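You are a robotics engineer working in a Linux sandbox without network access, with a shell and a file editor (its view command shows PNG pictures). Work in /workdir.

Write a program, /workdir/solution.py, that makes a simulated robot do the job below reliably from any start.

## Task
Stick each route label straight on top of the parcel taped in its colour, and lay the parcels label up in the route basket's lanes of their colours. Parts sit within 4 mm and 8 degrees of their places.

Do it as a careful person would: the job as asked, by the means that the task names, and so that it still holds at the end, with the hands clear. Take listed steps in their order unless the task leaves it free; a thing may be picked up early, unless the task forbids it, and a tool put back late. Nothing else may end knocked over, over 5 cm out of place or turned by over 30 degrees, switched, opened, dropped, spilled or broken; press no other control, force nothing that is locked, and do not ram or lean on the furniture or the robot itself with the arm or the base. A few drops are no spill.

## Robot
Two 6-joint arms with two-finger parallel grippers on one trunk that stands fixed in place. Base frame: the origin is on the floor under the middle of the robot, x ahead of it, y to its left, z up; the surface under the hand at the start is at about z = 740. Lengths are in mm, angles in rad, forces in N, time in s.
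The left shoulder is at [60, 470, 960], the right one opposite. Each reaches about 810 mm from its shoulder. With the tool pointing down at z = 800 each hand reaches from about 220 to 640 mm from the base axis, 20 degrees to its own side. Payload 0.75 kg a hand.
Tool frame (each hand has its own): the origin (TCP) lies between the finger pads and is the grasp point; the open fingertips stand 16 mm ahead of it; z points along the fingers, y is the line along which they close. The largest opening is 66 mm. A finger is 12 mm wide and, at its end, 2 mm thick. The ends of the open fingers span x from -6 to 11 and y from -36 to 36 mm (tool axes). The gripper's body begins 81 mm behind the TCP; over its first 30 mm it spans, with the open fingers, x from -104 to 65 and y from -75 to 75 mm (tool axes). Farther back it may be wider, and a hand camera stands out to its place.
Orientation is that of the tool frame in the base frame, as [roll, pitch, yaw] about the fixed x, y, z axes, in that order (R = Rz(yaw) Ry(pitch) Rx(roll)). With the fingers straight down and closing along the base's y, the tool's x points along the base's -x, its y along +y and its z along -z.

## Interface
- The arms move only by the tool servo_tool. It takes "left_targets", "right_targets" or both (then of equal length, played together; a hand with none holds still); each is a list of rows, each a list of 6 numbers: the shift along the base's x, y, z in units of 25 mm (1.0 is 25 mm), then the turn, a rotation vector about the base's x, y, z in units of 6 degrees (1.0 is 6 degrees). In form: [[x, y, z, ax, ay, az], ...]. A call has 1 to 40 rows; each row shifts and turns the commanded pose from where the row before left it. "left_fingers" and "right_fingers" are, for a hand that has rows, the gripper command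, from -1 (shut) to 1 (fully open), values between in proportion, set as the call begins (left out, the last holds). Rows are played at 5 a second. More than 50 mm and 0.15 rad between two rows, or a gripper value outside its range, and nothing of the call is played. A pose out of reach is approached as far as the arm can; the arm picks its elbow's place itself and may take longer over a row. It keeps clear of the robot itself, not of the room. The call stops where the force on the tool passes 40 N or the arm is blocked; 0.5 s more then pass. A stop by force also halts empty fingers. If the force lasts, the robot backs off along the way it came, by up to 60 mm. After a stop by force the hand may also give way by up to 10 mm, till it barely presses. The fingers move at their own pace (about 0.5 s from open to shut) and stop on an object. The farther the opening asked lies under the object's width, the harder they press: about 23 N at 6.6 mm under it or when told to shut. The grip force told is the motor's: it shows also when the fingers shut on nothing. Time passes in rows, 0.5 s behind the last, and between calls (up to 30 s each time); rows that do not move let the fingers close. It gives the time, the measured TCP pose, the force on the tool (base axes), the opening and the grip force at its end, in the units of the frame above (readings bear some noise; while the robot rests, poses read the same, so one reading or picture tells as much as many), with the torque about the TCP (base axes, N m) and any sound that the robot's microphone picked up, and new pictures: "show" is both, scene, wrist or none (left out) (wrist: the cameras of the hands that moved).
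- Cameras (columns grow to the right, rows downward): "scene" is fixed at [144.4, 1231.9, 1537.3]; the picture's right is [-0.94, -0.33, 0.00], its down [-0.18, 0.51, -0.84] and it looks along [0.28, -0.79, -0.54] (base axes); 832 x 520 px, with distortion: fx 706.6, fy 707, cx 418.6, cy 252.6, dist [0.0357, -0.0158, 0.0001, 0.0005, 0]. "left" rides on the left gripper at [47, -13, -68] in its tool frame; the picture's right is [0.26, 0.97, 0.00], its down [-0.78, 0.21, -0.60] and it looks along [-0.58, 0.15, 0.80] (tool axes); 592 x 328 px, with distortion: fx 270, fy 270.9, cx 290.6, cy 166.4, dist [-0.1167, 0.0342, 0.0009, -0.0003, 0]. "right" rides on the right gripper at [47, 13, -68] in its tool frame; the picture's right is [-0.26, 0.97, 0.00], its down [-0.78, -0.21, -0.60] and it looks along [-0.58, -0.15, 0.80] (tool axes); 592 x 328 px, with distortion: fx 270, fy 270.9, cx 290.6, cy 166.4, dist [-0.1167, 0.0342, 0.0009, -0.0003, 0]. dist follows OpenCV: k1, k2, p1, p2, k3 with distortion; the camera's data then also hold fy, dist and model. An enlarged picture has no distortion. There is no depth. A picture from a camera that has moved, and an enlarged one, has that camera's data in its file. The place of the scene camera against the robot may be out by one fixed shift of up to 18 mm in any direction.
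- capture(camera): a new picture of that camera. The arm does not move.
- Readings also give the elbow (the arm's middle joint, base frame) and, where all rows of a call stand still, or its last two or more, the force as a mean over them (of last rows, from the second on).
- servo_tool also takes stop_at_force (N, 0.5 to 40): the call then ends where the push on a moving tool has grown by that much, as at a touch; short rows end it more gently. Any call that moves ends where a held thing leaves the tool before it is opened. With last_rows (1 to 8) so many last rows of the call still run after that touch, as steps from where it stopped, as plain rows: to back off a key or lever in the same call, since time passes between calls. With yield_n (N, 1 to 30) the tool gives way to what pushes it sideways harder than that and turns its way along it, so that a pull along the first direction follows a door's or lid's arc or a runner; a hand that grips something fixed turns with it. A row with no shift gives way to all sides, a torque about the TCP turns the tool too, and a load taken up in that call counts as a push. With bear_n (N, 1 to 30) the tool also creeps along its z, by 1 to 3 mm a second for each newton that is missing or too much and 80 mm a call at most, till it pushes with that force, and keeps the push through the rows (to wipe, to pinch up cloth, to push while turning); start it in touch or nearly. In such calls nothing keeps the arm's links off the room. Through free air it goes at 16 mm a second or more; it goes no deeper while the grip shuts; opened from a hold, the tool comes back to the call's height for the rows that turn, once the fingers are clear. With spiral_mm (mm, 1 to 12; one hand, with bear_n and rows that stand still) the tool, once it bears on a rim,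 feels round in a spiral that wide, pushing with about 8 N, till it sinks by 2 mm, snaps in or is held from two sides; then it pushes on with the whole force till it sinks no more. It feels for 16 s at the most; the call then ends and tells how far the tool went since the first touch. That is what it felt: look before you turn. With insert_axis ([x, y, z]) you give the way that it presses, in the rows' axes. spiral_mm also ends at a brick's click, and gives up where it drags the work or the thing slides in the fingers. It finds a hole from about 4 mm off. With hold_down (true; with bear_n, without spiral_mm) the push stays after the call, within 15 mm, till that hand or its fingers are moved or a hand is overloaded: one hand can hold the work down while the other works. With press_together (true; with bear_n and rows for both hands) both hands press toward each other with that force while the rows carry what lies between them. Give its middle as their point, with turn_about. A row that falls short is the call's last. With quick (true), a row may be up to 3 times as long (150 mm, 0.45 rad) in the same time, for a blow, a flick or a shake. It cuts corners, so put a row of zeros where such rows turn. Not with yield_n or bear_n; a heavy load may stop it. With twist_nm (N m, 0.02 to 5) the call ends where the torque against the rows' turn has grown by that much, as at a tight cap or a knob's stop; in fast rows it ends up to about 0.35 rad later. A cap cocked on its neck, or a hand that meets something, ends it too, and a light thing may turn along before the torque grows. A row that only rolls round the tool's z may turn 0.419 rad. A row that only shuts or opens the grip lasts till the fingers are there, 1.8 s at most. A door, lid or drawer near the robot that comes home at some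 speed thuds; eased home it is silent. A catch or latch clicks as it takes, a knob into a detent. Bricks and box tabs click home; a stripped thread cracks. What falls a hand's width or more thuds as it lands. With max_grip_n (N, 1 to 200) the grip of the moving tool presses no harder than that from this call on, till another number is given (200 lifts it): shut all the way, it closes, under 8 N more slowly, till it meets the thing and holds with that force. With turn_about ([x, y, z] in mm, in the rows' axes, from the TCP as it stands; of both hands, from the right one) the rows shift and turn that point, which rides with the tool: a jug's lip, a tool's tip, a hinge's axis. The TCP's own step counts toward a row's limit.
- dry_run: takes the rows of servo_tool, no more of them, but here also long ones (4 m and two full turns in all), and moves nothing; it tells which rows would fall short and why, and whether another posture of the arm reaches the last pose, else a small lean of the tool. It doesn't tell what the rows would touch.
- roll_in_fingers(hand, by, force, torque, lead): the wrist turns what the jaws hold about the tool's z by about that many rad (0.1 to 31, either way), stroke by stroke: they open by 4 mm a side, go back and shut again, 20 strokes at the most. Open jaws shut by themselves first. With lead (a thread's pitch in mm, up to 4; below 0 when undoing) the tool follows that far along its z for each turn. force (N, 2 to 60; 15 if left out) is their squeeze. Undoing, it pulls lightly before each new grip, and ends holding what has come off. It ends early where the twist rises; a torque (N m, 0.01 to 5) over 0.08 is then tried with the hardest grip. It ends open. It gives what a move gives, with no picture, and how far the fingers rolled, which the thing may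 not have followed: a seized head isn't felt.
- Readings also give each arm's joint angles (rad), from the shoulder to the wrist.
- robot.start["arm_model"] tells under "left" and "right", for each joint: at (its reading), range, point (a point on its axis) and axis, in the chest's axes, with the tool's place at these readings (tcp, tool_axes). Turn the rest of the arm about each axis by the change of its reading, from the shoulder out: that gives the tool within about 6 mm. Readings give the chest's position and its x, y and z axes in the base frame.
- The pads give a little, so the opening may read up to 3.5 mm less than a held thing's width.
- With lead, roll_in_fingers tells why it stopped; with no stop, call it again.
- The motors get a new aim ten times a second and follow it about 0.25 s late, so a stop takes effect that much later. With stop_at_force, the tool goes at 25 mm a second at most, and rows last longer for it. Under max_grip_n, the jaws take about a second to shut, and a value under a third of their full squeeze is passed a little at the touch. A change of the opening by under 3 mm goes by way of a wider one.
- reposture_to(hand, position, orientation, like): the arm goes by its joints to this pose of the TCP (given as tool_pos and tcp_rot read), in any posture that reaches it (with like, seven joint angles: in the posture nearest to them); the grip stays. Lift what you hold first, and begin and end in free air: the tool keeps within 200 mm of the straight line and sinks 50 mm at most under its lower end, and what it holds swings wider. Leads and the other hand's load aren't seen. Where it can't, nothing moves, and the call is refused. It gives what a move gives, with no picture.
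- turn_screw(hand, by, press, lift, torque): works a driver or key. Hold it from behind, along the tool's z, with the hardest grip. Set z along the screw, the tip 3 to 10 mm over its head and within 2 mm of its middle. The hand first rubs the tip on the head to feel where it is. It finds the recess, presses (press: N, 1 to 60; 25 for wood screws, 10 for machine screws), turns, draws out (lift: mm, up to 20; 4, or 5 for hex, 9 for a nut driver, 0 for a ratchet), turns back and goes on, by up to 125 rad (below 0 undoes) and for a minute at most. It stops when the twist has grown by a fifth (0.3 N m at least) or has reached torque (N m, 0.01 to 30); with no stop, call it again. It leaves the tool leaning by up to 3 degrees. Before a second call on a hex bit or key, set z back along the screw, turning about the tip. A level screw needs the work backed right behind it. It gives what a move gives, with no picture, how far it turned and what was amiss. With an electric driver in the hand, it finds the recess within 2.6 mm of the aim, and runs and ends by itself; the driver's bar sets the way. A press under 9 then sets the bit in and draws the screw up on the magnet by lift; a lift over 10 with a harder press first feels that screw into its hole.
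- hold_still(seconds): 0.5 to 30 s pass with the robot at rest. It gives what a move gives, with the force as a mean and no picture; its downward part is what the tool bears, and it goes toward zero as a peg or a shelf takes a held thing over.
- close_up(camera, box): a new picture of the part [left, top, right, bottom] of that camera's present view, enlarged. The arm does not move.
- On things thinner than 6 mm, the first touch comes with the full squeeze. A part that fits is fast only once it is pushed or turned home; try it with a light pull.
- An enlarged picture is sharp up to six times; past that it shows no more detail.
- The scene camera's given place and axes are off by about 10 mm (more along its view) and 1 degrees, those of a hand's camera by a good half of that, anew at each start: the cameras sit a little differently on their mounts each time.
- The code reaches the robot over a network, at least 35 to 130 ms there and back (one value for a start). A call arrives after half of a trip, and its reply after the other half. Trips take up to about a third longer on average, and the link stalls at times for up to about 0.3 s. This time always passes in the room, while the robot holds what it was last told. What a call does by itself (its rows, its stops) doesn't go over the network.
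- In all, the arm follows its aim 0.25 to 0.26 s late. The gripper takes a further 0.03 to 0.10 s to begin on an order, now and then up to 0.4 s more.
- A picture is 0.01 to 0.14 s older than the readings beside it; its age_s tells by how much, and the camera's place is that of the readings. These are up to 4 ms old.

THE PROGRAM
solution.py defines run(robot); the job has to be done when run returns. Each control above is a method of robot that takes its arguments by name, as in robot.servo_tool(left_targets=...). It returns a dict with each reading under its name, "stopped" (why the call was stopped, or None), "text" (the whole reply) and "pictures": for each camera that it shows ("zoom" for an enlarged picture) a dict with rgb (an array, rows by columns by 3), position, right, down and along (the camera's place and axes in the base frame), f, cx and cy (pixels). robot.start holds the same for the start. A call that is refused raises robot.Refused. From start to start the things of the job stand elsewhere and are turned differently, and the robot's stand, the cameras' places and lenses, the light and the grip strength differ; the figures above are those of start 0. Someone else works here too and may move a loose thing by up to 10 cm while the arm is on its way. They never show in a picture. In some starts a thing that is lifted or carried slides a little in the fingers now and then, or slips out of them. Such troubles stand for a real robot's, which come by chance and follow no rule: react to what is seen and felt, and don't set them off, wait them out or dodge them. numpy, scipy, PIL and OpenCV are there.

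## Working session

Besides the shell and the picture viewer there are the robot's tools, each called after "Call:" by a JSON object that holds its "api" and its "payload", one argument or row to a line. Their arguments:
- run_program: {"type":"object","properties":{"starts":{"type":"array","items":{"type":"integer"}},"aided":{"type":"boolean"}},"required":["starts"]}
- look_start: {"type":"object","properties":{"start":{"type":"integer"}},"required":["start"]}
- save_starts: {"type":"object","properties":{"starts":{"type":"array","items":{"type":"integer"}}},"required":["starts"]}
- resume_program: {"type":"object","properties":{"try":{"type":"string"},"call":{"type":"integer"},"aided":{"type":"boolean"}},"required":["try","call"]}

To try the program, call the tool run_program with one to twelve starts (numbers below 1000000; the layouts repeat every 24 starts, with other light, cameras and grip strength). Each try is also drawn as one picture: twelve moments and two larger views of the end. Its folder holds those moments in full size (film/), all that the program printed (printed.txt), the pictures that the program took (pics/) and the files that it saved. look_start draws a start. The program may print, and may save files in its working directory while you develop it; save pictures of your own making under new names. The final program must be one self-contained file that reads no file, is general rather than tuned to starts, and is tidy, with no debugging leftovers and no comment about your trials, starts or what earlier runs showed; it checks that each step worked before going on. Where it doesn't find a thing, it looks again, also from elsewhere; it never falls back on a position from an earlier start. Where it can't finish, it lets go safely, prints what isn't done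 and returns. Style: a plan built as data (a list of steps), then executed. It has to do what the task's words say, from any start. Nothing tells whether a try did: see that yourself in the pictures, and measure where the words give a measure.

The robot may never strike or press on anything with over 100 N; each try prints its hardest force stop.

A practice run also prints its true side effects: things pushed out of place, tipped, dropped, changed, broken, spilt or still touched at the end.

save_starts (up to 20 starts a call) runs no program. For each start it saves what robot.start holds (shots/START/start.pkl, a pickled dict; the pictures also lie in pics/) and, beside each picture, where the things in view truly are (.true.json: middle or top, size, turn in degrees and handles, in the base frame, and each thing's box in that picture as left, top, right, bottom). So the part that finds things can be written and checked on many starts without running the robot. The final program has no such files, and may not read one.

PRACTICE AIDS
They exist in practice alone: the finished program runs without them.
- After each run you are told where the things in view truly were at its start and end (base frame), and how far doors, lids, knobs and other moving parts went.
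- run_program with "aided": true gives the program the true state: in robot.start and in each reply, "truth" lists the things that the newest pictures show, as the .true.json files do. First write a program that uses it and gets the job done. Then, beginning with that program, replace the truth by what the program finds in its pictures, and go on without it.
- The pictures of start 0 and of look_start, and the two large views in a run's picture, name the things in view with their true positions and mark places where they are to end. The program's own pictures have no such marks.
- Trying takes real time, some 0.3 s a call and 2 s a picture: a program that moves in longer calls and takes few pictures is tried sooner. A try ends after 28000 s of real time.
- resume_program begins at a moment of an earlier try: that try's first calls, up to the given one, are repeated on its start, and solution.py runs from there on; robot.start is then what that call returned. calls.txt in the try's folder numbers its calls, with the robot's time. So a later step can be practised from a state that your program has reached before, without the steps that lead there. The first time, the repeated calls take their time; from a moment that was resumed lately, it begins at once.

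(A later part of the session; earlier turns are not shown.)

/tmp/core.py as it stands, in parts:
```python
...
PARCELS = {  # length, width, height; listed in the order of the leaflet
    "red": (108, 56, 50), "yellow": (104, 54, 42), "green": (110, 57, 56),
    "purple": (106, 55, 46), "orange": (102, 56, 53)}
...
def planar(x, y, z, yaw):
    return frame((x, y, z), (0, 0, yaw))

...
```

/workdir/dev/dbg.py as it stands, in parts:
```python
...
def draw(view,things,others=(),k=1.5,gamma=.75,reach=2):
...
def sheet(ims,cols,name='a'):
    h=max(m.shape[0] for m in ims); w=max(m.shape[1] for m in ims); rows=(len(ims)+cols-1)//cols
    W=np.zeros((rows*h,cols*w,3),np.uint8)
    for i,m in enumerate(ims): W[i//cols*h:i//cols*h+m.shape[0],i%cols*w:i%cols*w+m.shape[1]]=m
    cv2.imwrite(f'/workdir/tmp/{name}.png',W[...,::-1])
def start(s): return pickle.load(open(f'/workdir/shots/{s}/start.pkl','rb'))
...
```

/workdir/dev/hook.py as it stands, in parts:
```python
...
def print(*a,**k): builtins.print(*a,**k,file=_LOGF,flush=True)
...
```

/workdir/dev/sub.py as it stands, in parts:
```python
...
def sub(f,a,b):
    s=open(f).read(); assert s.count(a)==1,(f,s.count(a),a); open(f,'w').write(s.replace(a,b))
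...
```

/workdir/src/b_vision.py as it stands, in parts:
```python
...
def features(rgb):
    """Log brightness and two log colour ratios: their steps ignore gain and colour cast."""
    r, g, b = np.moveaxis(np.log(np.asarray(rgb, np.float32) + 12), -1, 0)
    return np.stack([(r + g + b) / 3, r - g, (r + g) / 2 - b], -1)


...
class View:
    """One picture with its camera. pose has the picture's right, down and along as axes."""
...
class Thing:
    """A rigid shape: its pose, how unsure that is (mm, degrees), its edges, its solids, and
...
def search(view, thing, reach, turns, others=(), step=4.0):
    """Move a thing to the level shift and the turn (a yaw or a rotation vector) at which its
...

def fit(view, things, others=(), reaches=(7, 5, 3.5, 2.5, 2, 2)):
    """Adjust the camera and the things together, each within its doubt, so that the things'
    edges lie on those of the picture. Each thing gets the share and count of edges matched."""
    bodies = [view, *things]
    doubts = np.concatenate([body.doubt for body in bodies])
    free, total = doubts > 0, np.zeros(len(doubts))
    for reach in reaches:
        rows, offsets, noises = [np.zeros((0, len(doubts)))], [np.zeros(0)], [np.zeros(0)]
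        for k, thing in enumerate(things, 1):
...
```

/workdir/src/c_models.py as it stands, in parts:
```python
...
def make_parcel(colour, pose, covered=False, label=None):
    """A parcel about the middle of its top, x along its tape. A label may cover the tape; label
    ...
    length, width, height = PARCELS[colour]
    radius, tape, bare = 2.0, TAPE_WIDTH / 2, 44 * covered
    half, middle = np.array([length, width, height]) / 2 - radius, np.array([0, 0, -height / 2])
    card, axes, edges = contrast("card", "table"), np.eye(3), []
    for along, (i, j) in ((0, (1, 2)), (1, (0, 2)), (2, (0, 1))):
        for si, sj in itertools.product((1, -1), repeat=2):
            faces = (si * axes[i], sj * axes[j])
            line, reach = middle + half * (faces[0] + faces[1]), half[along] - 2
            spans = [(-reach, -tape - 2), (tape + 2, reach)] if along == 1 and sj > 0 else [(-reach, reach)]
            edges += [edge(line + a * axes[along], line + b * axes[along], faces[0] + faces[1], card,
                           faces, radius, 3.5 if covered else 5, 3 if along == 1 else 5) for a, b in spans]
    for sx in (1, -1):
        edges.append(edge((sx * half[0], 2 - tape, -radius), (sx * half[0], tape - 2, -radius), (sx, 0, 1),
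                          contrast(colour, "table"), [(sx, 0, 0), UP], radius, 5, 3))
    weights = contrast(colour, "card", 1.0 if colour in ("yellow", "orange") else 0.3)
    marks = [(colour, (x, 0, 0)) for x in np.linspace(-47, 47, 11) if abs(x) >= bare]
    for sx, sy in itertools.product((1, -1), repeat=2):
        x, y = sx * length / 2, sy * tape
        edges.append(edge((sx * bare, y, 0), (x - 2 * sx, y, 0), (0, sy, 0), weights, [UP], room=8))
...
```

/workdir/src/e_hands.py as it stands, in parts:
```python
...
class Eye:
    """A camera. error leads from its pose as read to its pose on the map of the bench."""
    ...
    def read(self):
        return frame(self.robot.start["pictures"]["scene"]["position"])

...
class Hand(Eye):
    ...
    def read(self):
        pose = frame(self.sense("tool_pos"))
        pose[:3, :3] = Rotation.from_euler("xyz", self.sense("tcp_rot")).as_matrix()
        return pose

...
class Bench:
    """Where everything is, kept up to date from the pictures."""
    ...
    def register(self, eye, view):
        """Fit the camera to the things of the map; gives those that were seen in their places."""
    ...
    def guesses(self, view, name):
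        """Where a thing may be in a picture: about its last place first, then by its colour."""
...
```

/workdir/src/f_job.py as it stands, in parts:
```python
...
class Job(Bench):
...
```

```bash
cd /workdir; cat src/f_job.py; cat dev/hook.py dev/x2.py dev/b.sh dev/sub.py dev/m.py
```

```text
# ---------------------------------------------------------------- poses of the hands

PINCH_PITCH, PINCH_DEPTH = 38.0, 12.0   # the fingers' slope, and how far they go onto a tab
PRESS_AT, PRESS_LEAN = 28.0, -25.0      # where along a label it is first pressed, leaning away
FLAT = (8, 8, 0, 0, 0, 6)               # the doubt about a label that lies on its parcel
SIDEWAYS = -1                           # the wrist's branch with the fingers closing up and down


def fingertips(at, heading=0.0, lean=0.0):
    return pointing(at, heading, lean) @ frame((0, 0, -TIP))


def pinching(at, swing, back=0.0):
    """The right tool in a label's frame, its fingertips at a point (or that far back from it),
    pointing along the label and down, swung about the closing line."""
    return (pointing(at, 0, 90 - PINCH_PITCH) @ frame(turn=(0, 0, 90)) @ frame(turn=(0, swing, 0))
            @ frame((0, 0, -TIP - back)))


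def hanging(slope, x):
    """A label sloping down toward its band, with the point x of its middle line at the origin."""
    return frame(turn=(0, slope, 0)) @ frame((-x, 0, 0))


def laying(height, swing):
    """The right tool in a parcel's frame, that high above it, the label's far end in its place."""
    free = LABEL[0] - PINCH_DEPTH
    return pinching((LABEL[0] / 2 + 1.5 - np.sqrt(free ** 2 - height ** 2), 0, height), swing)


def grasps(depth):
    """Ways to hold a parcel across its width: the tool in its frame, and how awkward that is."""
    ways = [(lean + 0.7 * offset, planar(0, 0, 0, end) @ fingertips((-offset, 0, -depth), 0, lean)
             @ frame(turn=(0, 0, flip)))
            for lean, offset, end, flip in itertools.product(range(0, 46, 5), (0, 15, 32), (0, 180), (0, 180))]
    return sorted(ways, key=lambda way: way[0])


ASIDE = {"left": pointing((330, 720, 1040), 40), "right": pointing((330, -720, 1040), -40)}
PARKED = {"left": pointing((330, 400, 980), 0), "right": planar(330, -330, 940, 25) @ pinching((0, 0, 0), 0)}
LOOKOUTS = {"left": [pointing((x, y, 990), heading, -10) for x, y, heading in
                     ((400, 330, -90), (540, 430, -90), (400, 380, 90), (500, 230, -90), (300, 250, -90))],
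            "right": [pointing((x, y, 990), heading, -10) for x, y, heading in
                      ((520, -350, 90), (380, -330, 90), (600, -380, 90))]}


# ---------------------------------------------------------------- the job

class Job(Bench):
    def __init__(self, robot):
        super().__init__(robot)
        self.stuck, self.swing = {}, 0.0

    # ---- finding things

    def survey(self):
        """Calibrate the hands' cameras and find everything."""
        for hand in self.hands:
            if not hand.calibrate():
                hand.travel(LOOKOUTS[hand.name][0], within=10)
                if not hand.calibrate():
                    raise Trouble(f"the {hand.name} camera does not make out its fingers")
        self.find("basket", "dispenser", *PARCELS)
        self.left.travel(self.overlook(), within=10)
        self.see(self.left, "basket")

    def overlook(self):
        """A pose of the left hand from which it sees the basket's lanes and sign."""
        basket = self.things["basket"].at
        poses = [pointing(basket + (-back, 40, 220), 0, lean) for back, lean in
                 ((0, -20), (30, -15), (50, -8), (70, 0), (100, 5), (130, 10))]
        return next((pose for pose in poses if self.left.margin(pose) > 0.15), poses[-1])

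    def find(self, *names):
        """Look for things from one place after another till each has been seen."""
        for eye, part in self.viewpoints():
            names = self.look(eye, *names, part=part)
            if not names:
                return
        raise Trouble("not found: " + ", ".join(names))

    def viewpoints(self):
        yield self.scene, None
        free = [hand for hand in self.hands if not hand.load]
        for hand in free:
            hand.travel(ASIDE[hand.name], within=10)
        whole = View(self.robot.start["pictures"]["scene"])
        for y in (-150, 400, 120):
            corners = solid_points(box((280, 660), (y - 230, y + 230), (TABLE, TABLE + 80)), 999)
            pixels = whole.project(corners)[0].clip(0, whole.size)
            yield self.scene, np.r_[pixels.min(0), pixels.max(0)].astype(int).tolist()
        for hand in free:
            for pose in LOOKOUTS[hand.name]:
                hand.travel(pose, within=10)
                yield hand, None
            hand.travel(ASIDE[hand.name], within=10)

    def park(self, hand):
        hand.travel(PARKED[hand.name], SIDEWAYS if hand is self.right else 1, within=10)

    # ---- choosing how to go about it

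    def lane(self, colour):
        return self.things["basket"].pose @ frame((0, lane_offset(colour), FLOOR + PARCELS[colour][2]))

    def label(self, colour):
        dispenser = self.things["dispenser"]
        return dispenser.pose @ frame((0, dispenser.slots[colour], 0))

    def strain(self, hand, pose, width, obstacles, room, branch=1):
        """How hard a pose is for a hand: 0 with room to spare, infinite if it cannot be taken."""
        margin = min(hand.margin(shifted(pose, UP * rise), branch) for rise in (0, 55))
        if margin < 0.03:
            return np.inf
        gap = clearance(apply(pose, hand_points(width)), obstacles) - room
        return np.inf if gap < 0 else 200 * max(0, 0.25 - margin) + 2 * max(0, 3 - gap)

    def best_carry(self, colour, start, goals, hands, depth):
        """The cheapest (cost, hand, grasp, goal) to take a parcel to one of the (cost, goal)s."""
        obstacles, best = self.obstacles(self.things[colour]), (np.inf, None, None, None)
        for (awkward, grasp), hand, (cost, goal) in itertools.product(grasps(depth), hands, goals):
            cost += awkward + 15 * (hand is self.right)
            if cost < best[0]:
                cost += self.strain(hand, goal @ grasp, PARCELS[colour][1] + 4, obstacles, 0.5)
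            if cost < best[0]:
                cost += self.strain(hand, start @ grasp, 66, obstacles, 2)
            if cost < best[0]:
                best = cost, hand, grasp, goal
        return best

    def best_filing(self, colour, start):
        lane = self.lane(colour)
        return self.best_carry(colour, start, [(0, lane), (25, lane @ planar(0, 0, 0, 180))], [self.left], 17)

    def best_swing(self, colour):
        """The swing at which the right hand gets at a label's tab most easily."""
        obstacles = self.obstacles(self.things["dispenser"])
        tab = (PINCH_DEPTH - LABEL[0] / 2, 0, 0)
        return min((0, 10, 20, 30, -10, -20, 40), key=lambda swing: abs(swing) + self.strain(
            self.right, self.label(colour) @ pinching(tab, swing), 0, obstacles, 2, SIDEWAYS))

    def station_cost(self, colour, pose, swing):
        """How hard it is for both hands to label a parcel that stands at a pose."""
        parcel = self.things[colour]
        obstacles = self.obstacles(parcel)
        gap = clearance(apply(pose, solid_points(parcel.solids[0])), obstacles)
        cost = np.inf if gap < 12 else max(0, 30 - gap)
        for hand, tool, width, branch in (
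                (self.right, laying(8, swing), 8, SIDEWAYS), (self.left, fingertips((-35, 0, 0)), 0, 1),
                (self.left, fingertips((PRESS_AT, 0, 0), 0, PRESS_LEAN), 0, 1)):
            if cost < np.inf:
                cost += self.strain(hand, pose @ tool, width, obstacles, 5, branch)
        return cost

    def best_station(self, colour, quick=False):
        """The cheapest (cost, pose) for labelling a parcel: where it stands, or a free place
        among the things, which is sure to be on the bench."""
        parcel, swing, half = self.things[colour], self.best_swing(colour), planar(0, 0, 0, 180)
        poses = [parcel.pose, parcel.pose @ half]
        places = [(x, y) for x in range(280, 520, 20) for y in range(-60, 280, 20)
                  if cv2.pointPolygonTest(self.known_bench, (x, y), True) > 40]
        poses += [planar(x, y, parcel.at[2], yaw) for x, y in places for yaw in range(15, 106, 15)]
        costs = [self.station_cost(colour, pose, swing) + 0.15 * abs(wrap(yaw_of(pose) - 50))
                 + 12 * (k > 1) for k, pose in enumerate(poses)]
        best = np.inf, None
        for k in np.argsort(costs)[:8]:
            if costs[k] < best[0]:
                cost = costs[k] + 0.3 * self.best_filing(colour, poses[k])[0]
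                if k > 1:
                    cost += 0.3 * self.best_fetch(colour, poses[k])[0]
                best = min(best, (cost, poses[k]), key=lambda entry: entry[0])
        return best

    def best_fetch(self, colour, goal):
        return self.best_carry(colour, self.things[colour].pose, [(0, goal), (0, goal @ planar(0, 0, 0, 180))],
                               self.hands, 22)

    def order(self):
        """The colours, low parcels first, so that the fingers have room beside those in the
        lanes, but each only once there is room to label it."""
        corners = np.vstack([apply(thing.pose, solid_points(solid, 999))
                             for thing in self.things.values() for solid in thing.solids])
        self.known_bench = cv2.convexHull(corners[:, :2].astype(np.float32))
        ahead, order = copy.copy(self), []
        ahead.things = dict(self.things)
        while len(order) < len(PARCELS):
            left = sorted((colour for colour in PARCELS if colour not in order), key=lambda c: PARCELS[c][2])
            order.append(min(left, key=lambda c: ahead.best_station(c)[0] + 12 * left.index(c)))
            ahead.things[order[-1]] = make_parcel(order[-1], self.lane(order[-1]))
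        return order

    # ---- moving parcels

    def pick(self, hand, colour, grasp):
        """Grip a parcel and lift it."""
        hand.set_width(66, 1)
        back = -np.sign(grasp[0, 0]) if abs(grasp[0, 0]) > 0 else 1
        hand.travel(self.things[colour].pose @ frame((-25 * back, 0, 75)) @ grasp)
        self.see(hand, colour)
        for _ in range(3):
            hand.travel(shifted(self.things[colour].pose @ grasp, UP * 32), within=1)
            self.see(hand, colour)
            if np.abs(between(hand.pose, self.things[colour].pose @ grasp)[[0, 1, 5]]).max() < 5:
                break
        parcel = self.things[colour]
        hand.reach(shifted(parcel.pose @ grasp, UP * 28), parcel.pose @ grasp, pace=12)
        hand.set_width(0)
        if abs(hand.width - PARCELS[colour][1]) > 7:
            raise Trouble(f"the fingers missed the {colour} parcel")
        hand.load, hand.grasp = parcel, inverse(hand.pose) @ parcel.pose
        hand.move(shifted(hand.pose, UP * 40), pace=14)

    def put(self, hand, goal, name=None):
        """Set the held parcel down at goal(), let go and rise."""
        parcel = hand.load
        for rise in (62, 25, 5):
            pose = shifted(goal() @ inverse(hand.grasp), UP * rise)
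            hand.travel(pose, within=1) if rise > 60 else hand.reach(pose, pace=12)
            if hand.width < 40:
                hand.load = None
                raise Trouble(f"the {parcel.name} parcel slipped out")
            self.look(hand)
        hand.reach(shifted(goal() @ inverse(hand.grasp), UP * 3), pace=6)
        hand.move(shifted(goal() @ inverse(hand.grasp), UP * -2), pace=3)
        hand.load = None
        hand.set_width(PARCELS[parcel.name][1] + 5)
        hand.move(shifted(hand.pose, UP * 40), pace=10)
        hand.set_width(66)
        self.see(hand, parcel.name)

    def fetch(self, colour):
        """Bring a parcel to a place where both hands can work on it."""
        cost, station = self.best_station(colour)
        if station is None:
            raise Trouble(f"there is no room to label the {colour} parcel")
        parcel = self.things[colour]
        if np.abs(station[:3, 3] - parcel.at).max() > 0.01 or abs(wrap(yaw_of(station) - yaw_of(parcel.pose), 180)) > 0.01:
            _, hand, grasp, goal = self.best_fetch(colour, station)
            self.park(self.left if hand is self.right else self.right)
            self.pick(hand, colour, grasp)
            self.put(hand, lambda: goal)
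        parcel = self.things[colour]
        if abs(wrap(yaw_of(parcel.pose) - yaw_of(station))) > 90:
            parcel.pose = parcel.pose @ planar(0, 0, 0, 180)

    # ---- labelling

    def peel(self, colour):
        """Pinch a label's tab and peel it off the dispenser."""
        hand, swing = self.right, self.best_swing(colour)
        self.park(self.left)
        hand.set_width(33, 1)
        for back in (70, 25, 0, 0):
            pose = self.label(colour) @ pinching((PINCH_DEPTH - LABEL[0] / 2, 0, 0), swing, back)
            hand.travel(pose, SIDEWAYS) if back > 50 else hand.reach(pose, pace=10)
            self.see(hand, "dispenser")
        hand.set_width(0)
        hand.move(shifted(hand.pose, UP * 72), pace=8)
        dispenser, self.swing = self.things["dispenser"], swing
        self.remake(make_dispenser(dispenser.pose, {c: y for c, y in dispenser.slots.items() if c != colour}))
        hand.load = make_label(colour, np.eye(4))
        hand.grasp = inverse(pinching((0, 0, 0), swing)) @ hanging(PINCH_PITCH + 4, PINCH_DEPTH - LABEL[0] / 2)

    def measure_label(self, colour, guess, doubt, flat_from=-LABEL[0] / 2):
        """The pose of a label in the frame of its parcel, seen from the left hand."""
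        self.see(self.left, colour)
        view, parcel = self.last_view, self.things[colour]
        label = make_label(colour, parcel.pose @ guess, flat_from)
        search(view, label, 20, np.arange(-12, 13, 4), step=2)
        label.doubt, view.doubt = np.array(doubt, float), np.zeros(6)
        fit(view, [label], reaches=(5, 3.5, 3.5, 2.5, 2, 1.5, 1.5))
        self.last_label = label
        if label.match < 0.5 or not label.has_its_colours(view):
            raise Trouble(f"the {colour} label is not to be seen at its parcel")
        return inverse(parcel.pose) @ label.pose

    def stick(self, colour):
        """Bring the label's far end down in its place, lay it, press it on and let go."""
        left, right, end = self.left, self.right, LABEL[0] / 2

        def on_parcel(pose):
            return self.things[colour].pose @ pose

        def held():
            return inverse(self.things[colour].pose) @ right.pose @ right.grasp

        def hover(gap, slope):
            return on_parcel(frame((end, 0, gap)) @ hanging(slope, end)) @ inverse(right.grasp)

        right.travel(shifted(hover(45, PINCH_PITCH + 4), -30 * self.things[colour].pose[:3, 0]), SIDEWAYS)
        self.see(right, colour)
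        right.reach(hover(16, PINCH_PITCH + 4), pace=15)
        self.remake(make_parcel(colour, self.things[colour].pose, covered=True))
        left.set_width(66, 1)
        left.travel(on_parcel(fingertips((65, 0, 70), 0, PRESS_LEAN)))
        self.see(left, colour)
        left.reach(on_parcel(fingertips((46, 0, 34), 0, PRESS_LEAN)), pace=15)
        for gap in (8, 4, 4, 4, 4, 4):
            place = self.measure_label(colour, held(), (10, 10, 8, 4, 4, 4))
            right.grasp = inverse(right.pose) @ on_parcel(place)
            slope = np.degrees(np.arcsin(-place[2, 0]))
            miss = between(place, frame((end, 0, gap)) @ hanging(slope, end))
            print('      end',apply(place,(end,0,0)),'slope',round(slope,1),'miss',miss)
            if gap == 4 and np.abs(miss).max() < 1.0:
                break
            right.move(hover(gap, slope), pace=4)
        start, free = hover(0, slope), LABEL[0] - PINCH_DEPTH
        arc = [free * np.array([-np.cos(a), 0, np.sin(a)]) for a in np.radians(np.linspace(slope, 10, 7))]
        for point in arc:
            right.move(shifted(start, self.things[colour].pose[:3, :3] @ (point - arc[0])), pace=3)
            try:
                s=np.degrees(np.arctan2(point[2],-point[0])); s=max(0,slope-1.5*(slope-s))
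                place=self.measure_label(colour, frame((end,0,0))@hanging(s,end), (6,6,1,3,3,3),15); print('      end',apply(place,(end,0,0)),np.degrees(np.arcsin(-place[2, 0])).round(1),tp(colour)[:2,3])
            except Trouble as e: print(e)
        left.set_width(0)
        left.reach(on_parcel(fingertips((PRESS_AT, 0, 8), 0, PRESS_LEAN)), pace=8)
        left.move(on_parcel(fingertips((PRESS_AT, 0, -6), 0, PRESS_LEAN)), pace=3)
        print('press force',left.sense('wrist_force'),between(left.pose,on_parcel(fingertips((PRESS_AT, 0, 0), 0, PRESS_LEAN))))
        right.load = None
        right.set_width(8)
        back = self.things[colour].pose[:3, 0]
        right.move(shifted(right.pose, -12 * back), shifted(right.pose, -30 * back + 4 * UP), pace=4)
        right.move(shifted(right.pose, -40 * back + 40 * UP))
        left.move(shifted(left.pose, UP * 40), pace=10)
        self.park(right)

    def smooth(self, colour):
        """Dab the label down all over, from the end that is stuck toward the tab."""
        left = self.left
        left.set_width(66, 1)
        left.reach(self.things[colour].pose @ fingertips((5, 0, 40)), pace=15)
        place = self.measure_label(colour, np.eye(4), FLAT, 0)
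        left.set_width(0)
        label = self.things[colour].pose @ place
        spots = [(x, y) for k, x in enumerate(np.linspace(33, -33, 8)) for y in (-15, 0, 15)[::1 - 2 * (k % 2)]]
        left.reach(label @ fingertips((*spots[0], 7)), pace=12)
        left.move(*(label @ fingertips((*spot, z)) for spot in spots for z in (7, 7, -6, -6, 7)), pace=25)
        left.set_width(66, 1)
        left.reach(self.things[colour].pose @ fingertips((-15, 0, 45)), pace=15)
        place = self.stuck[colour] = self.measure_label(colour, place, FLAT)
        self.remake(make_parcel(colour, self.things[colour].pose, True, place))

    # ---- filing

    def file(self, colour):
        """Lay a labelled parcel in the middle of its lane."""
        _, hand, grasp, goal = self.best_filing(colour, self.things[colour].pose)
        if hand is None:
            raise Trouble(f"the {colour} lane is out of reach")
        way = inverse(self.lane(colour)) @ goal
        self.pick(hand, colour, grasp)
        self.put(hand, lambda: self.lane(colour) @ way)


# ======================= dev hook
import pickle, time, traceback
np.set_printoptions(precision=1, suppress=True, linewidth=200)
LOG=[]; TRUTH={}; NPIC=[0]
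def draw(view,things,k=1.5,gamma=.75,reach=2):
    im=cv2.resize(view.rgb,None,fx=k,fy=k,interpolation=cv2.INTER_CUBIC); im=np.uint8(255*(im/255)**gamma)
    cs,_=cv2.findContours(view.hidden,cv2.RETR_LIST,cv2.CHAIN_APPROX_SIMPLE); cv2.drawContours(im,[np.int32(c*k) for c in cs],-1,(0,255,255),1)
    for t in things:
        P,ac,_,sc,off=find_edges(view,t,things,reach)
        if not len(P): continue
        for u,o,s in zip(view.project(P)[0],off,sc):
            c=(255,0,0) if np.isnan(o) else (0,255,0) if abs(o)<2.5*np.hypot(.35,.5/s) else (255,0,255)
            cv2.circle(im,tuple(np.int32(((u+.5)*k-.5)*16)),16,c,-1,cv2.LINE_AA,4)
    return im
class Spy:
    def __init__(s,r): s.r=r; s.start=r.start; s.Refused=r.Refused; s.note(r.start); s.n=0
    def note(s,rep):
        for t in rep.get('truth') or []: TRUTH[t['name']]=t
    def __getattr__(s,n):
        f=getattr(s.r,n)
        def g(**k):
            rep=f(**k); s.note(rep); s.n+=1; s.last=rep
            if rep.get('stopped'): print('   [stop]',s.n,rep['stopped'][:150])
            return rep
        return g
def tp(name):
    n={'basket':'route basket','dispenser':'label dispenser'}.get(name,name+'-taped parcel' if name in PARCELS else name)
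    t=TRUTH.get(n)
    if t is None: return None
    T=planar(*t['centre'],t['yaw']+90)
    return T@frame((-35,0,0)) if name=='dispenser' else T
_look=Bench.look
def look(self,eye,*names,**k):
    e0=eye.error.copy(); r=_look(self,eye,*names,**k); v=self.last_view; NPIC[0]+=1
    ts=list(self.things.values())+[h.load for h in self.hands if h.load and h.load.name not in PARCELS and 0]
    cv2.imwrite(f'L{NPIC[0]:03d}_{eye.name}.jpg',draw(v,ts,k=1.5 if eye.name!='scene' else 1.1)[...,::-1])
    print(f' L{NPIC[0]} c{self.robot.n} {eye.name} missed {r} err {eye.error}',' '.join(f'{t.name[:3]}:{t.found}/{t.sought}~{t.match:.2f}' for t in ts if t.name in names or t in self.last_seen))
    return r
Bench.look=look
def report(job):
    out=[]
    for n,t in job.things.items():
        T=tp(n)
        if T is not None: d=t.at-T[:3,3]; out.append(f'{n[:3]}({d[0]:.0f},{d[1]:.0f},{wrap(yaw_of(t.pose)-yaw_of(T),180 if n in PARCELS else 360):.1f})')
    print(' map-truth',' '.join(out))
_ml=Job.measure_label
def ml(self,colour,*a):
    try:
        p=_ml(self,colour,*a); print(f'   label on parcel {p[:2,3]} {yaw_of(p):.1f} m{self.last_label.found}/{self.last_label.sought}',end=' '); return p
    finally:
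        if hasattr(self,'last_label'): cv2.imwrite(f'L{NPIC[0]:03d}_label.jpg',draw(self.last_view,[self.last_label,self.things[colour]])[...,::-1])
        print('true',rel_label(colour))
Job.measure_label=ml
def rel_label(c):
    a,b=tp(c),tp(c+' route label')
    if a is None or b is None: return None
    p=inverse(a)@b
    if abs(yaw_of(p))>90: p=planar(0,0,0,180)@p
    return np.r_[p[:2,3],p[2,3]-PARCELS[c][2]/2,yaw_of(p)]
def rel_lane(c):
    a,b=tp('basket'),tp(c)
    if a is None or b is None: return None
    p=inverse(a)@b; return np.r_[p[0,3],p[1,3]-lane_offset(c),b[2,3]-TABLE-PARCELS[c][2]/2,yaw_of(p)]
import builtins,sys
_LOGF=open('log.txt','w')
def print(*a,**k): builtins.print(*a,**k,file=_LOGF,flush=True)
def say(*a): print(*a); builtins.print(*a)
def run(robot):
    job=Job(Spy(robot))
    try:
        job.survey(); report(job)
        job.order.__func__; order=['red']; job.known_bench=cv2.convexHull(np.vstack([apply(t.pose, solid_points(s, 999)) for t in job.things.values() for s in t.solids])[:,:2].astype(np.float32))
        for c in order[:1]:
            for step in (job.fetch,job.peel,job.stick,job.smooth,job.file):
                print('==',step.__name__,c,job.reading['time']); step(c)
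            say(c,'label',rel_label(c),'lane',rel_lane(c))
    except Exception: say(traceback.format_exc()[-600:])
#!/bin/bash
# b.sh [experiment]: build solution.py
cd /workdir; for f in src/[a-z]_*.py; do cat $f; echo; echo; done | cat -s > /tmp/core.py
python3 - "$@" <<'P'
import sys,re,glob
s="\n\n\n".join(open(f).read().strip("\n") for f in sorted(glob.glob('/workdir/src/[a-z]_*.py')))+"\n"
if sys.argv[1:]: s+=open('/workdir/dev/hook.py').read()+open(f'/workdir/dev/{sys.argv[1]}.py').read()
compile(s,'s','exec'); open('/workdir/solution.py','w').write(s); print(len(s.splitlines()),'lines')
P
import os
os.chdir('/workdir/src')
def sub(f,a,b):
    s=open(f).read(); assert s.count(a)==1,(f,s.count(a),a); open(f,'w').write(s.replace(a,b))
def cut(f,a,b,new):
    "replace from a up to (not including) b"
    s=open(f).read(); i=s.index(a); j=len(s) if b is None else s.index(b,i); open(f,'w').write(s[:i]+new+s[j:])
"montage: m.py out cols scale files..."
import sys
from PIL import Image,ImageDraw
out,cols,w=sys.argv[1],int(sys.argv[2]),int(sys.argv[3]); fs=sys.argv[4:]
ims=[Image.open(f).convert('RGB') for f in fs]
ims=[m.resize((w,int(m.height*w/m.width)),Image.LANCZOS) for m in ims]
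h=max(m.height for m in ims); rows=(len(ims)+cols-1)//cols
W=Image.new('RGB',(cols*w,rows*h))
for i,(m,f) in enumerate(zip(ims,fs)):
    ImageDraw.Draw(m).text((3,3),f.split('/')[-1],fill=(255,255,0)); W.paste(m,((i%cols)*w,(i//cols)*h))
W.save('/workdir/tmp/'+out+'.png')
```

```bash
cd /workdir; ls runs/013_start3 runs/013_start3/pics | head -60; cat runs/013_start3/log.txt; cat runs/013_start3/calls.txt | tail -5; cat dev/dbg.py
```

```text
runs/013_start3:
L001_scene.jpg
L002_scene.jpg
L003_scene.jpg
L004_left.jpg
L005_left.jpg
calls.txt
film
film.png
log.txt
pics
printed.txt
solution.py

runs/013_start3/pics:
000_left.json
000_left.png
000_right.json
000_right.png
000_scene.json
000_scene.png
001_left.json
001_left.png
002_right.json
002_right.png
003_scene.json
003_scene.png
007_zoom.json
007_zoom.png
008_zoom.json
008_zoom.png
011_left.json
011_left.png
027_left.json
027_left.png
 L1 c3 scene missed ['dispenser', 'purple'] err [ 0.8 -2.4  3.7  0.3  0.4 -0.1] bas:208/222~0.99 red:125/125~1.00 yel:81/128~0.60 gre:82/82~1.00 ora:96/135~0.71
 L2 c6 scene missed ['purple'] err [ 1.4 -2.5 -0.4  0.5  0.3 -0.2] bas:78/79~0.99 red:125/125~1.00 gre:147/147~1.00 ora:70/83~0.75 dis:273/303~0.84
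 L3 c7 scene missed [] err [ 2.5 -2.4 -0.1  0.5  0.4 -0.1] bas:369/370~1.00 yel:81/128~0.60 ora:101/135~0.72 dis:97/105~0.88 pur:114/121~0.66
 L4 c9 left missed [] err [-6.7 10.4  1.1  1.5  1.3  0.1] bas:324/325~0.97
 map-truth bas(-6,10,0.8) red(1,5,0.9) yel(-11,6,1.3) gre(5,6,1.2) ora(-3,6,0.9) dis(2,9,0.7) pur(-7,6,1.1)
== fetch red 15.4
 L5 c23 left missed ['red'] err [-6.7 10.4  1.1  1.5  1.3  0.1] red:94/116~0.48
Traceback (most recent call last):
  File "solution.py", line 1361, in run
    print('==',step.__name__,c,job.reading['time']); step(c)
                                                     ~~~~^^^
  File "solution.py", line 1172, in fetch
    self.pick(hand, colour, grasp)
    ~~~~~~~~~^^^^^^^^^^^^^^^^^^^^^
  File "solution.py", line 1131, in pick
    self.see(hand, colour)
    ~~~~~~~~^^^^^^^^^^^^^^
  File "solution.py", line 920, in see
    raise Trouble(f"the {eye.name} camera does not see the {missed[0]} where it was")
<run_path>.Trouble: the left camera does not see the red where it was

19 30.0 s servo_tool
20 31.0 s servo_tool
21 31.7 s servo_tool
22 32.5 s servo_tool
23 32.5 s capture
import glob,json,pickle,sys
for f in sorted(glob.glob('/workdir/src/[a-d]_*.py')): exec(open(f).read())
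np.set_printoptions(precision=1,suppress=True,linewidth=220)
def draw(view,things,others=(),k=1.5,gamma=.75,reach=2):
    im=cv2.resize(view.rgb,None,fx=k,fy=k,interpolation=cv2.INTER_CUBIC); im=np.uint8(255*(im/255)**gamma)
    cs,_=cv2.findContours(view.hidden,cv2.RETR_LIST,cv2.CHAIN_APPROX_SIMPLE); cv2.drawContours(im,[np.int32(c*k) for c in cs],-1,(0,255,255),1)
    for t in things:
        P,ac,_,sc,off=find_edges(view,t,[*things,*others],reach)
        if not len(P): continue
        for u,o,s in zip(view.project(P)[0],off,sc):
            c=(255,0,0) if np.isnan(o) else (0,255,0) if abs(o)<2.5*np.hypot(.35,.5/s) else (255,0,255)
            cv2.circle(im,tuple(np.int32(((u+.5)*k-.5)*16)),16,c,-1,cv2.LINE_AA,4)
    return im
def sheet(ims,cols,name='a'):
    h=max(m.shape[0] for m in ims); w=max(m.shape[1] for m in ims); rows=(len(ims)+cols-1)//cols
    W=np.zeros((rows*h,cols*w,3),np.uint8)
    for i,m in enumerate(ims): W[i//cols*h:i//cols*h+m.shape[0],i%cols*w:i%cols*w+m.shape[1]]=m
    cv2.imwrite(f'/workdir/tmp/{name}.png',W[...,::-1])
def start(s): return pickle.load(open(f'/workdir/shots/{s}/start.pkl','rb'))
def truth(s):
    th={}
    for c in ['scene','left','right']:
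        for t in json.load(open(f'/workdir/shots/{s}/pics/000_{c}.true.json'))['things']: th[t['name']]=t
    return th
def true_parcels(th):
    return {c:make_parcel(c,planar(*th[c+'-taped parcel']['centre'][:2],TABLE+PARCELS[c][2],th[c+'-taped parcel']['yaw']+90)) for c in PARCELS if c+'-taped parcel' in th}
def true_labels(th):
    return {c:Thing(c,planar(*th[c+' route label']['centre'][:2],TABLE+LINER,th[c+' route label']['yaw']+90),band_edges(c)) for c in PARCELS if c+' route label' in th}
def group(things):
    return Thing('all',np.eye(4),[moved([t.edges],t.pose) for t in things],doubt=np.zeros(6))
def align(view,things,reach=45):
    "camera only: coarse shift, then fit"
    g=group(things); search(view,g,reach,[0]); d=g.at.copy(); view.pose=shifted(view.pose,-d); view.pivot=view.pivot-d
    for t in things: t.doubt=np.array([.4,.4,0,0,0,.4])
    fit(view,things,reaches=(14,10,7,5,3.5,2.5,2,2))
def rect(view,T,xr,yr,k=3,grid=20,gamma=.7):
    "plane z=0 of T: columns along x, rows along y"
    a,b=np.meshgrid(np.arange(xr[0],xr[1],1/k),np.arange(yr[0],yr[1],1/k))
    u=view.project(apply(T,np.stack([a,b,0*a],-1)))[0].astype(np.float32)
    im=cv2.remap(view.rgb,u,None,cv2.INTER_CUBIC); im=np.uint8(255*(im/255)**gamma)
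    for x in range(int(np.ceil(xr[0]/grid))*grid,xr[1],grid):
        cv2.putText(im,str(x),(int((x-xr[0])*k),10),0,.33,(255,255,0))
        for y in range(int(np.ceil(yr[0]/grid))*grid,yr[1],grid): cv2.drawMarker(im,(int((x-xr[0])*k),int((y-yr[0])*k)),(255,255,0),0,5)
    for y in range(int(np.ceil(yr[0]/grid))*grid,yr[1],grid): cv2.putText(im,str(y),(0,int((y-yr[0])*k)),0,.33,(255,255,0))
    return im
def aligned(s):
    v=View(start(s)['pictures']['scene']); th=truth(s); ps=list(true_parcels(th).values())+list(true_labels(th).values()); align(v,ps); return v,th
def true_basket(th): b=th['route basket']; return planar(*b['centre'][:2],TABLE,b['yaw']+90)
def tool_of(st,h):
    T=frame(st[h+'_tool_pos']); T[:3,:3]=Rotation.from_euler('xyz',st[h+'_tcp_rot']).as_matrix(); return T
def refine_model(items,make,par,sig,rounds=(3.5,3,2,2,1.5),quiet=False):
    """items: (view, thing pose, others, extra); make(par, extra)->Thing; joint GN on cameras + params"""
    names=list(par); x0=np.array([par[k] for k in names],float); x=x0.copy(); sg=np.array([sig.get(k,3.) for k in names])
    cum=[np.zeros(6) for _ in items]
    for reach in rounds:
        H=np.diag(1/sg**2); g=-(x-x0)/sg**2; keep=[]; allr=[]
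        for (v,pose,others,extra),c in zip(items,cum):
            def mk(x): t=make(dict(zip(names,x)),extra); t.pose=pose; return t
            t=mk(x); P,ac,_,sc,off=find_edges(v,t,[t,*others],reach); ok=~np.isnan(off); P,ac,sc,off=P[ok],ac[ok],sc[ok],off[ok]
            base=t.outline(v)[0]; idx=np.array([np.argmin(((base-p)**2).sum(1)) for p in P],int); Jm=np.zeros((len(P),len(x)))
            for k in range(len(x)):
                y=x.copy(); y[k]+=1e-4; Q=mk(y).outline(v)[0]
                if len(Q)==len(base): Jm[:,k]=((Q-base)[idx]*ac).sum(1)/1e-4
            for o in others:
                P2,ac2,_,sc2,off2=find_edges(v,o,[t,*others],reach); ok=~np.isnan(off2)
                P=np.r_[P,P2[ok]]; ac=np.r_[ac,ac2[ok]]; sc=np.r_[sc,sc2[ok]]; off=np.r_[off,off2[ok]]; Jm=np.r_[Jm,np.zeros((ok.sum(),len(x)))]
            Jc=-np.c_[ac,np.radians(np.cross(P-v.pivot,ac))]; noise=np.hypot(.25,.4/sc)
            w=1/(1+(off/np.maximum(reach*.4,1.5*noise))**2)**2/noise**2/4; allr.append(off)
            Hcc=Jc.T@(Jc*w[:,None])+np.diag(1/v.doubt**2); Hcm=Jc.T@(Jm*w[:,None]); gc=Jc.T@(w*off)-c/v.doubt**2
            H=H+Jm.T@(Jm*w[:,None])-Hcm.T@np.linalg.solve(Hcc,Hcm); g=g+Jm.T@(w*off)-Hcm.T@np.linalg.solve(Hcc,gc); keep.append((Hcc,Hcm,gc))
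        d=np.linalg.solve(H,g); x=x+d
        for (v,*_),(Hcc,Hcm,gc),c in zip(items,keep,cum):
            s=np.linalg.solve(Hcc,gc-Hcm@d); c+=s; v.pose=nudged(v.pose,s,v.pivot); v.pivot=v.pivot+s[:3]
        if not quiet: print('reach',reach,'median |r|',np.round(np.median(np.abs(np.concatenate(allr))),3),len(np.concatenate(allr)))
    sd=np.sqrt(np.diag(np.linalg.inv(H))); print(' '.join(f'{k}={a:.2f}±{b:.2f}' for k,a,b in zip(names,x,sd)))
    return dict(zip(names,x))
def mount(h):
    s=SIDE[h]; M=frame((47.3,-13*s,-68)); M[:3,:3]=Rotation.from_matrix(np.array([[.2555*s,-.775,-.578],[.967,.205*s,.1525*s],[0,-.5975,.8015]])).as_matrix(); return M

ORDER=['green','red','orange','purple','yellow']
def true_dispenser(th):
    d=th['label dispenser']; T=planar(*d['centre'][:2],TABLE+LINER,d['yaw']+90)@frame((-35,0,0))
    return make_dispenser(T,{c:(2-i)*61. for i,c in enumerate(ORDER)})
```

View /workdir/start0/pics/000_scene.png

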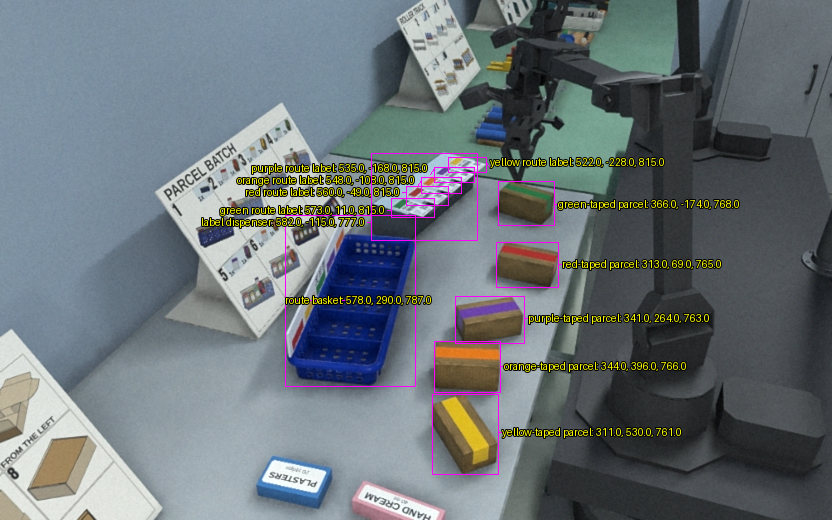

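View /workdir/runs/013_start3/L005_left.jpg

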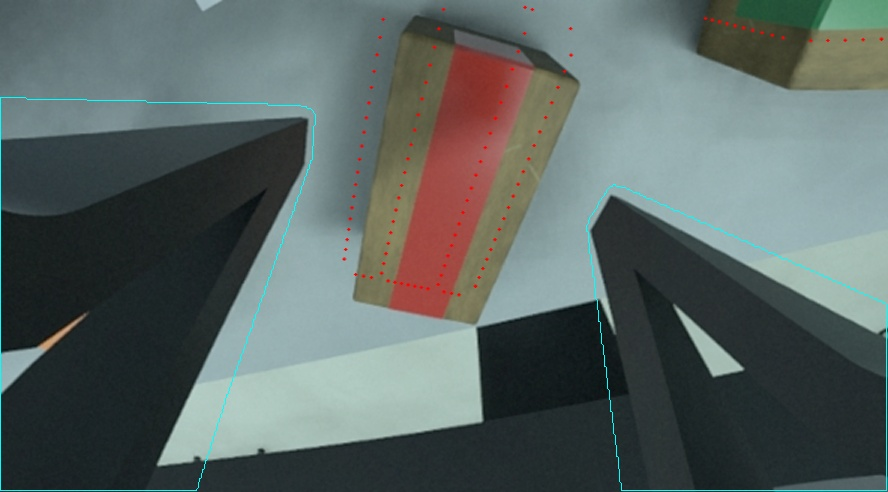

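```bash
cd /workdir; python3 - <<'P'
s=open('dev/hook.py').read()
s=s.replace('''_look=Bench.look
def look(self,eye,*names,**k):
    e0=eye.error.copy(); r=_look(self,eye,*names,**k); v=self.last_view; NPIC[0]+=1
''','''_view=Eye.view; NV=[0]; _DUMP=open('looks.pkl','wb')
def view_(self,part=None):
    v=_view(self,part); NV[0]+=1; b=self.bench
    td=lambda t: None if t is None else {k:(x.astype(np.float32) if k=='edges' else x) for k,x in t.__dict__.items()}
    import zlib
    pickle.dump(zlib.compress(pickle.dumps(dict(n=NV[0],L=NPIC[0]+1,eye=self.name,part=part,view={k:x for k,x in v.__dict__.items() if k not in('rgb','image')},
        things={n:td(t) for n,t in b.things.items()},anchored=b.anchored,reading={k:x for k,x in b.reading.items() if k not in('pictures','truth','text')},truth=dict(TRUTH),
        eyes={e.name:dict(error=e.error,lens=e.lens,doubt=e.doubt,grasp=getattr(e,'grasp',None),sure_at=getattr(e,'sure_at',None),load=td(e.load)) for e in (b.scene,*b.hands)},scene_at=b.robot.start['pictures']['scene']['position']))),_DUMP); _DUMP.flush()
    return v
Eye.view=view_
_look=Bench.look
def look(self,eye,*names,**k):
    e0=eye.error.copy(); r=_look(self,eye,*names,**k); v=self.last_view; NPIC[0]+=1
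''')
open('dev/hook.py','w').write(s)
P
cat > dev/rp.py <<'P'
"replay looks of a run offline"
import glob,json,pickle,sys,zlib,os,time
exec(open('/workdir/dev/dbg.py').read())
for f in sorted(glob.glob('/workdir/src/[e-z]_*.py')): exec(open(f).read())
def looks(run):
    run=glob.glob(f'/workdir/runs/{run}*')[0]; out=[]
    pics=[p for p in sorted(glob.glob(run+'/pics/*.png'),key=lambda p:int(os.path.basename(p).split('_')[0])) if not os.path.basename(p).startswith('000_')]
    with open(run+'/looks.pkl','rb') as f:
        while True:
            try: d=pickle.loads(zlib.decompress(pickle.load(f)))
            except EOFError: break
            d['pic']=pics[d['n']-1] if d['n']<=len(pics) else None; out.append(d)
    return {d['L']:d for d in out}
def mk(d):
    if d is None: return None
    t=Thing.__new__(Thing); t.__dict__.update(d); t.edges=t.edges.astype(float); return t
class FR: pass
def restore(d):
    r=FR(); r.start={'pictures':{'scene':{'position':d['scene_at']}}}
    job=Job(r); job.reading=d['reading']; job.anchored=d['anchored']; job.things={n:mk(t) for n,t in d['things'].items()}
    for e in (job.scene,*job.hands):
        for k,x in d['eyes'][e.name].items(): setattr(e,k,copy.copy(x))
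        e.load=mk(e.load)
        if e.load and e.load.name in job.things: e.load=job.things[e.load.name]
    eye={e.name:e for e in (job.scene,*job.hands)}[d['eye']]
    def view(part=None):
        v=View.__new__(View); v.__dict__.update(copy.deepcopy(d['view'])); v.rgb=cv2.imread(d['pic'])[...,::-1].copy(); v.image=cv2.GaussianBlur(features(v.rgb),(0,0),0.8); return v
    eye.view=view
    return job,eye
def tp(d,name):
    n={'basket':'route basket','dispenser':'label dispenser'}.get(name,name+'-taped parcel' if name in PARCELS else name)
    t=d['truth'].get(n)
    return None if t is None else planar(*t['centre'],t['yaw']+90)
P
dev/b.sh x2
```

```text
1373 lines
```

Call:
{"api": "run_program", "payload": {
  "starts": [3],
  "aided": true
}}

```text
start 3: the program ran to its end; ended at 33 s after 23 calls; force stops 0; side effects: none; picture: runs/014_start3/film.png
truly, at the start (base frame, mm): route basket middle [527.0, 320.0, 787.0], turned -82.0 degrees; red-taped parcel middle [344.0, 17.0, 765.0], turned -123.0 degrees; red route label middle [469.0, -34.0, 815.0], turned -87.0 degrees; yellow-taped parcel middle [336.0, 549.0, 761.0], turned 6.0 degrees; yellow route label middle [477.0, -217.0, 815.0], turned -87.0 degrees; green-taped parcel middle [367.0, -155.0, 768.0], turned -17.0 degrees; green route label middle [466.0, 27.0, 815.0], turned -87.0 degrees; purple-taped parcel middle [361.0, 333.0, 763.0], turned -168.0 degrees; purple route label middle [474.0, -156.0, 815.0], turned -87.0 degrees; orange-taped parcel middle [353.0, 196.0, 766.0], turned -150.0 degrees; orange route label middle [472.0, -95.0, 815.0], turned -87.0 degrees; label dispenser middle [507.0, -94.0, 777.0], turned -87.0 degrees
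truly, at the end (base frame, mm): route basket middle [527.0, 320.0, 787.0], turned -82.0 degrees; red-taped parcel middle [344.0, 17.0, 765.0], turned -123.0 degrees; red route label middle [469.0, -34.0, 815.0], turned -87.0 degrees; yellow-taped parcel middle [336.0, 549.0, 761.0], turned 6.0 degrees; yellow route label middle [477.0, -217.0, 815.0], turned -87.0 degrees; green-taped parcel middle [367.0, -155.0, 768.0], turned -17.0 degrees; green route label middle [466.0, 27.0, 815.0], turned -87.0 degrees; purple-taped parcel middle [361.0, 333.0, 763.0], turned -168.0 degrees; purple route label middle [474.0, -156.0, 815.0], turned -87.0 degrees; orange-taped parcel middle [353.0, 196.0, 766.0], turned -150.0 degrees; orange route label middle [472.0, -95.0, 815.0], turned -87.0 degrees; label dispenser middle [507.0, -94.0, 777.0], turned -87.0 degrees; track roller middle [525.0, -535.0, 762.0], turned 90.0 degrees; track roller middle [525.0, -578.0, 762.0], turned 90.0 degrees; brake roller middle [525.0, -615.0, 762.0], turned 90.0 degrees; roller rest middle [525.0, -618.0, 746.0], turned -90.0 degrees
truly, parts that move: brown folding box inner wall turns from 90 (shut) to 0 (open) degrees: -0 at the start, -0 to -0 on the way, -0 at the end; brown folding box left front ear turns from 90 (shut) to 0 (open) degrees: -0 at the start, -0 to -0 on the way, -0 at the end; brown folding box wall top turns from 90 (shut) to 0 (open) degrees: -0 at the start, -0 to -0 on the way, -0 at the end
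Traceback (most recent call last):
  File "solution.py", line 1371, in run
    print('==',step.__name__,c,job.reading['time']); step(c)
                                                     ~~~~^^^
  File "solution.py", line 1172, in fetch
    self.pick(hand, colour, grasp)
    ~~~~~~~~~^^^^^^^^^^^^^^^^^^^^^
  File "solution.py", line 1131, in pick
    self.see(hand, colour)
    ~~~~~~~~^^^^^^^^^^^^^^
  File "solution.py", line 920, in see
    raise Trouble(f"the {eye.name} camera does not see the {missed[0]} where it was")
<run_path>.Trouble: the left camera does not see the red where it was
```

```bash
cd /workdir; cat > dev/t17.py <<'P'
exec(open('/workdir/dev/rp.py').read())
L=looks('014'); d=L[5]; job,eye=restore(d); v=eye.view()
print(job.register(eye,v))
ims=[]
for g in job.guesses(v,'red'):
    for t,reach,turns in g:
        search(v,t,reach,turns); w=copy.copy(v); fit(w,[t]); print(t.at,t.match,t.found,t.sought); ims.append(draw(w,[t],k=1.2))
sheet(ims,2)
P
python3 dev/t17.py
```

```text
[]
[326.5  27.8 790. ] 0.4434021263289556 93 117
[325.8  27.8 790. ] 0.4434021263289556 93 117
[326.4  27.3 790. ] 0.4434021263289556 93 117
```

View /workdir/tmp/a.png

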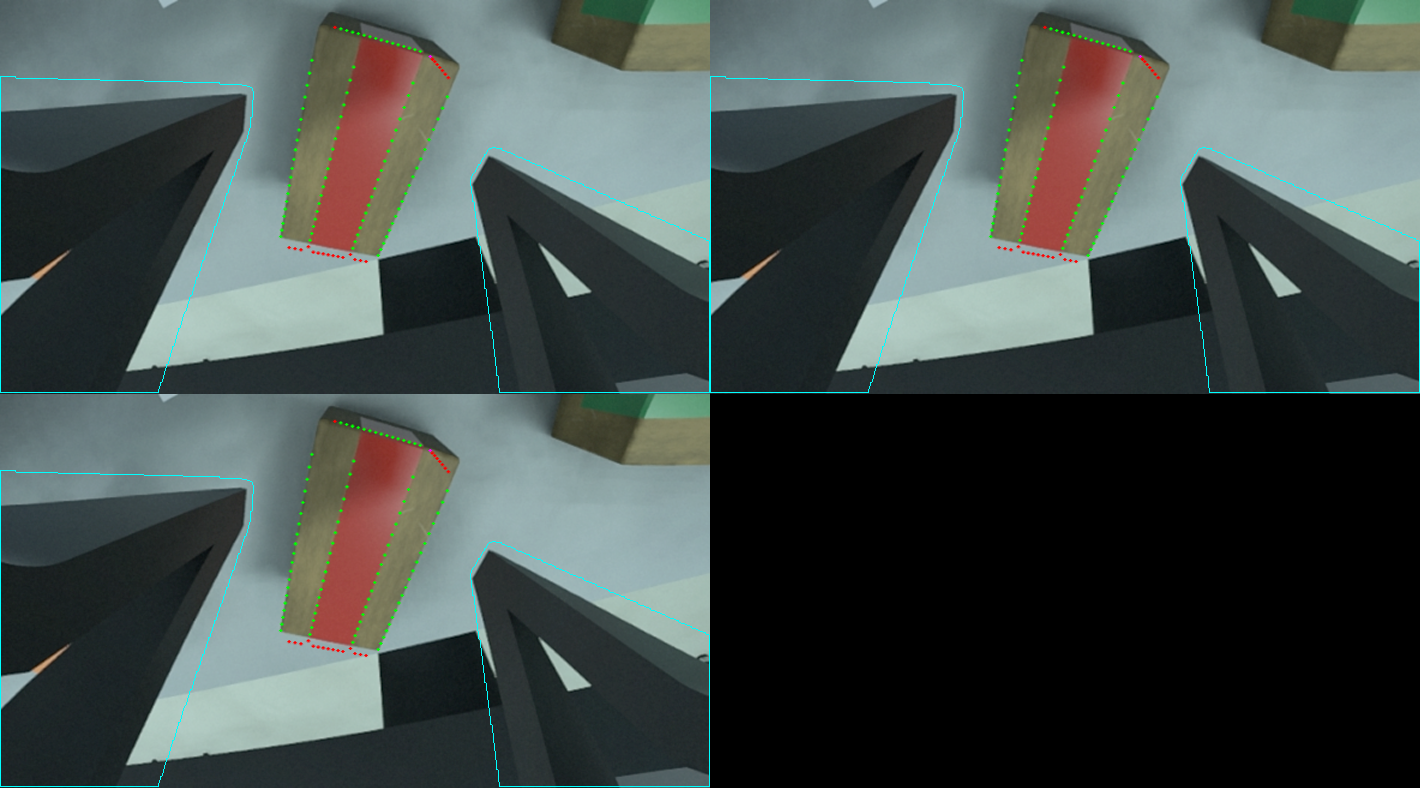

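```bash
cd /workdir; python3 - <<'P'
exec(open('dev/sub.py').read())
sub('c_models.py',"if along == 1 and sj > 0 else","if along == 1 else")
s=open('b_vision.py').read()
s=s.replace("def fit(view, things, others=(), reaches=(7, 5, 3.5, 2.5, 2, 2)):","def fit(view, things, others=(), reaches=(7, 5, 3.5, 2.5, 2, 2)):")
s+='''

def fit_anew(view, things, others=()):
    """Seek fitted things once more nearby, in case they have caught on the wrong edges."""
    doubtful = [thing for thing in things if thing.match < 0.8]
    for thing in doubtful:
        search(view, thing, 14, [0], [*things, *others], step=2)
    if doubtful:
        fit(view, things, others, (3.5, 2.5, 2, 2))
'''
open('b_vision.py','w').write(s)
P
cat > dev/t17.py <<'P'
exec(open('/workdir/dev/rp.py').read())
L=looks('014'); d=L[5]; job,eye=restore(d); job.things['red']=make_parcel('red',job.things['red'].pose); v=eye.view()
print(job.register(eye,v))
ims=[]
for g in job.guesses(v,'red'):
    for t,reach,turns in g:
        search(v,t,reach,turns); w=copy.copy(v); fit(w,[t]); print(t.at,t.match,t.found,t.sought); fit_anew(w,[t]);print(t.at,t.match,t.found,t.sought); ims.append(draw(w,[t],k=1.2))
sheet(ims,2)
P
python3 dev/t17.py
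```

```text
[<__main__.Thing object at 0x7f58baae8f30>, <__main__.Thing object at 0x7f58baba0fc0>]
[342.9  23.9 790. ] 0.677832512315271 96 105
[342.9  24.  790. ] 0.677832512315271 96 105
[342.9  23.9 790. ] 0.677832512315271 96 105
[342.9  24.  790. ] 0.677832512315271 96 105
[342.8  23.9 790. ] 0.677832512315271 96 105
[342.8  24.  790. ] 0.677832512315271 96 105
```

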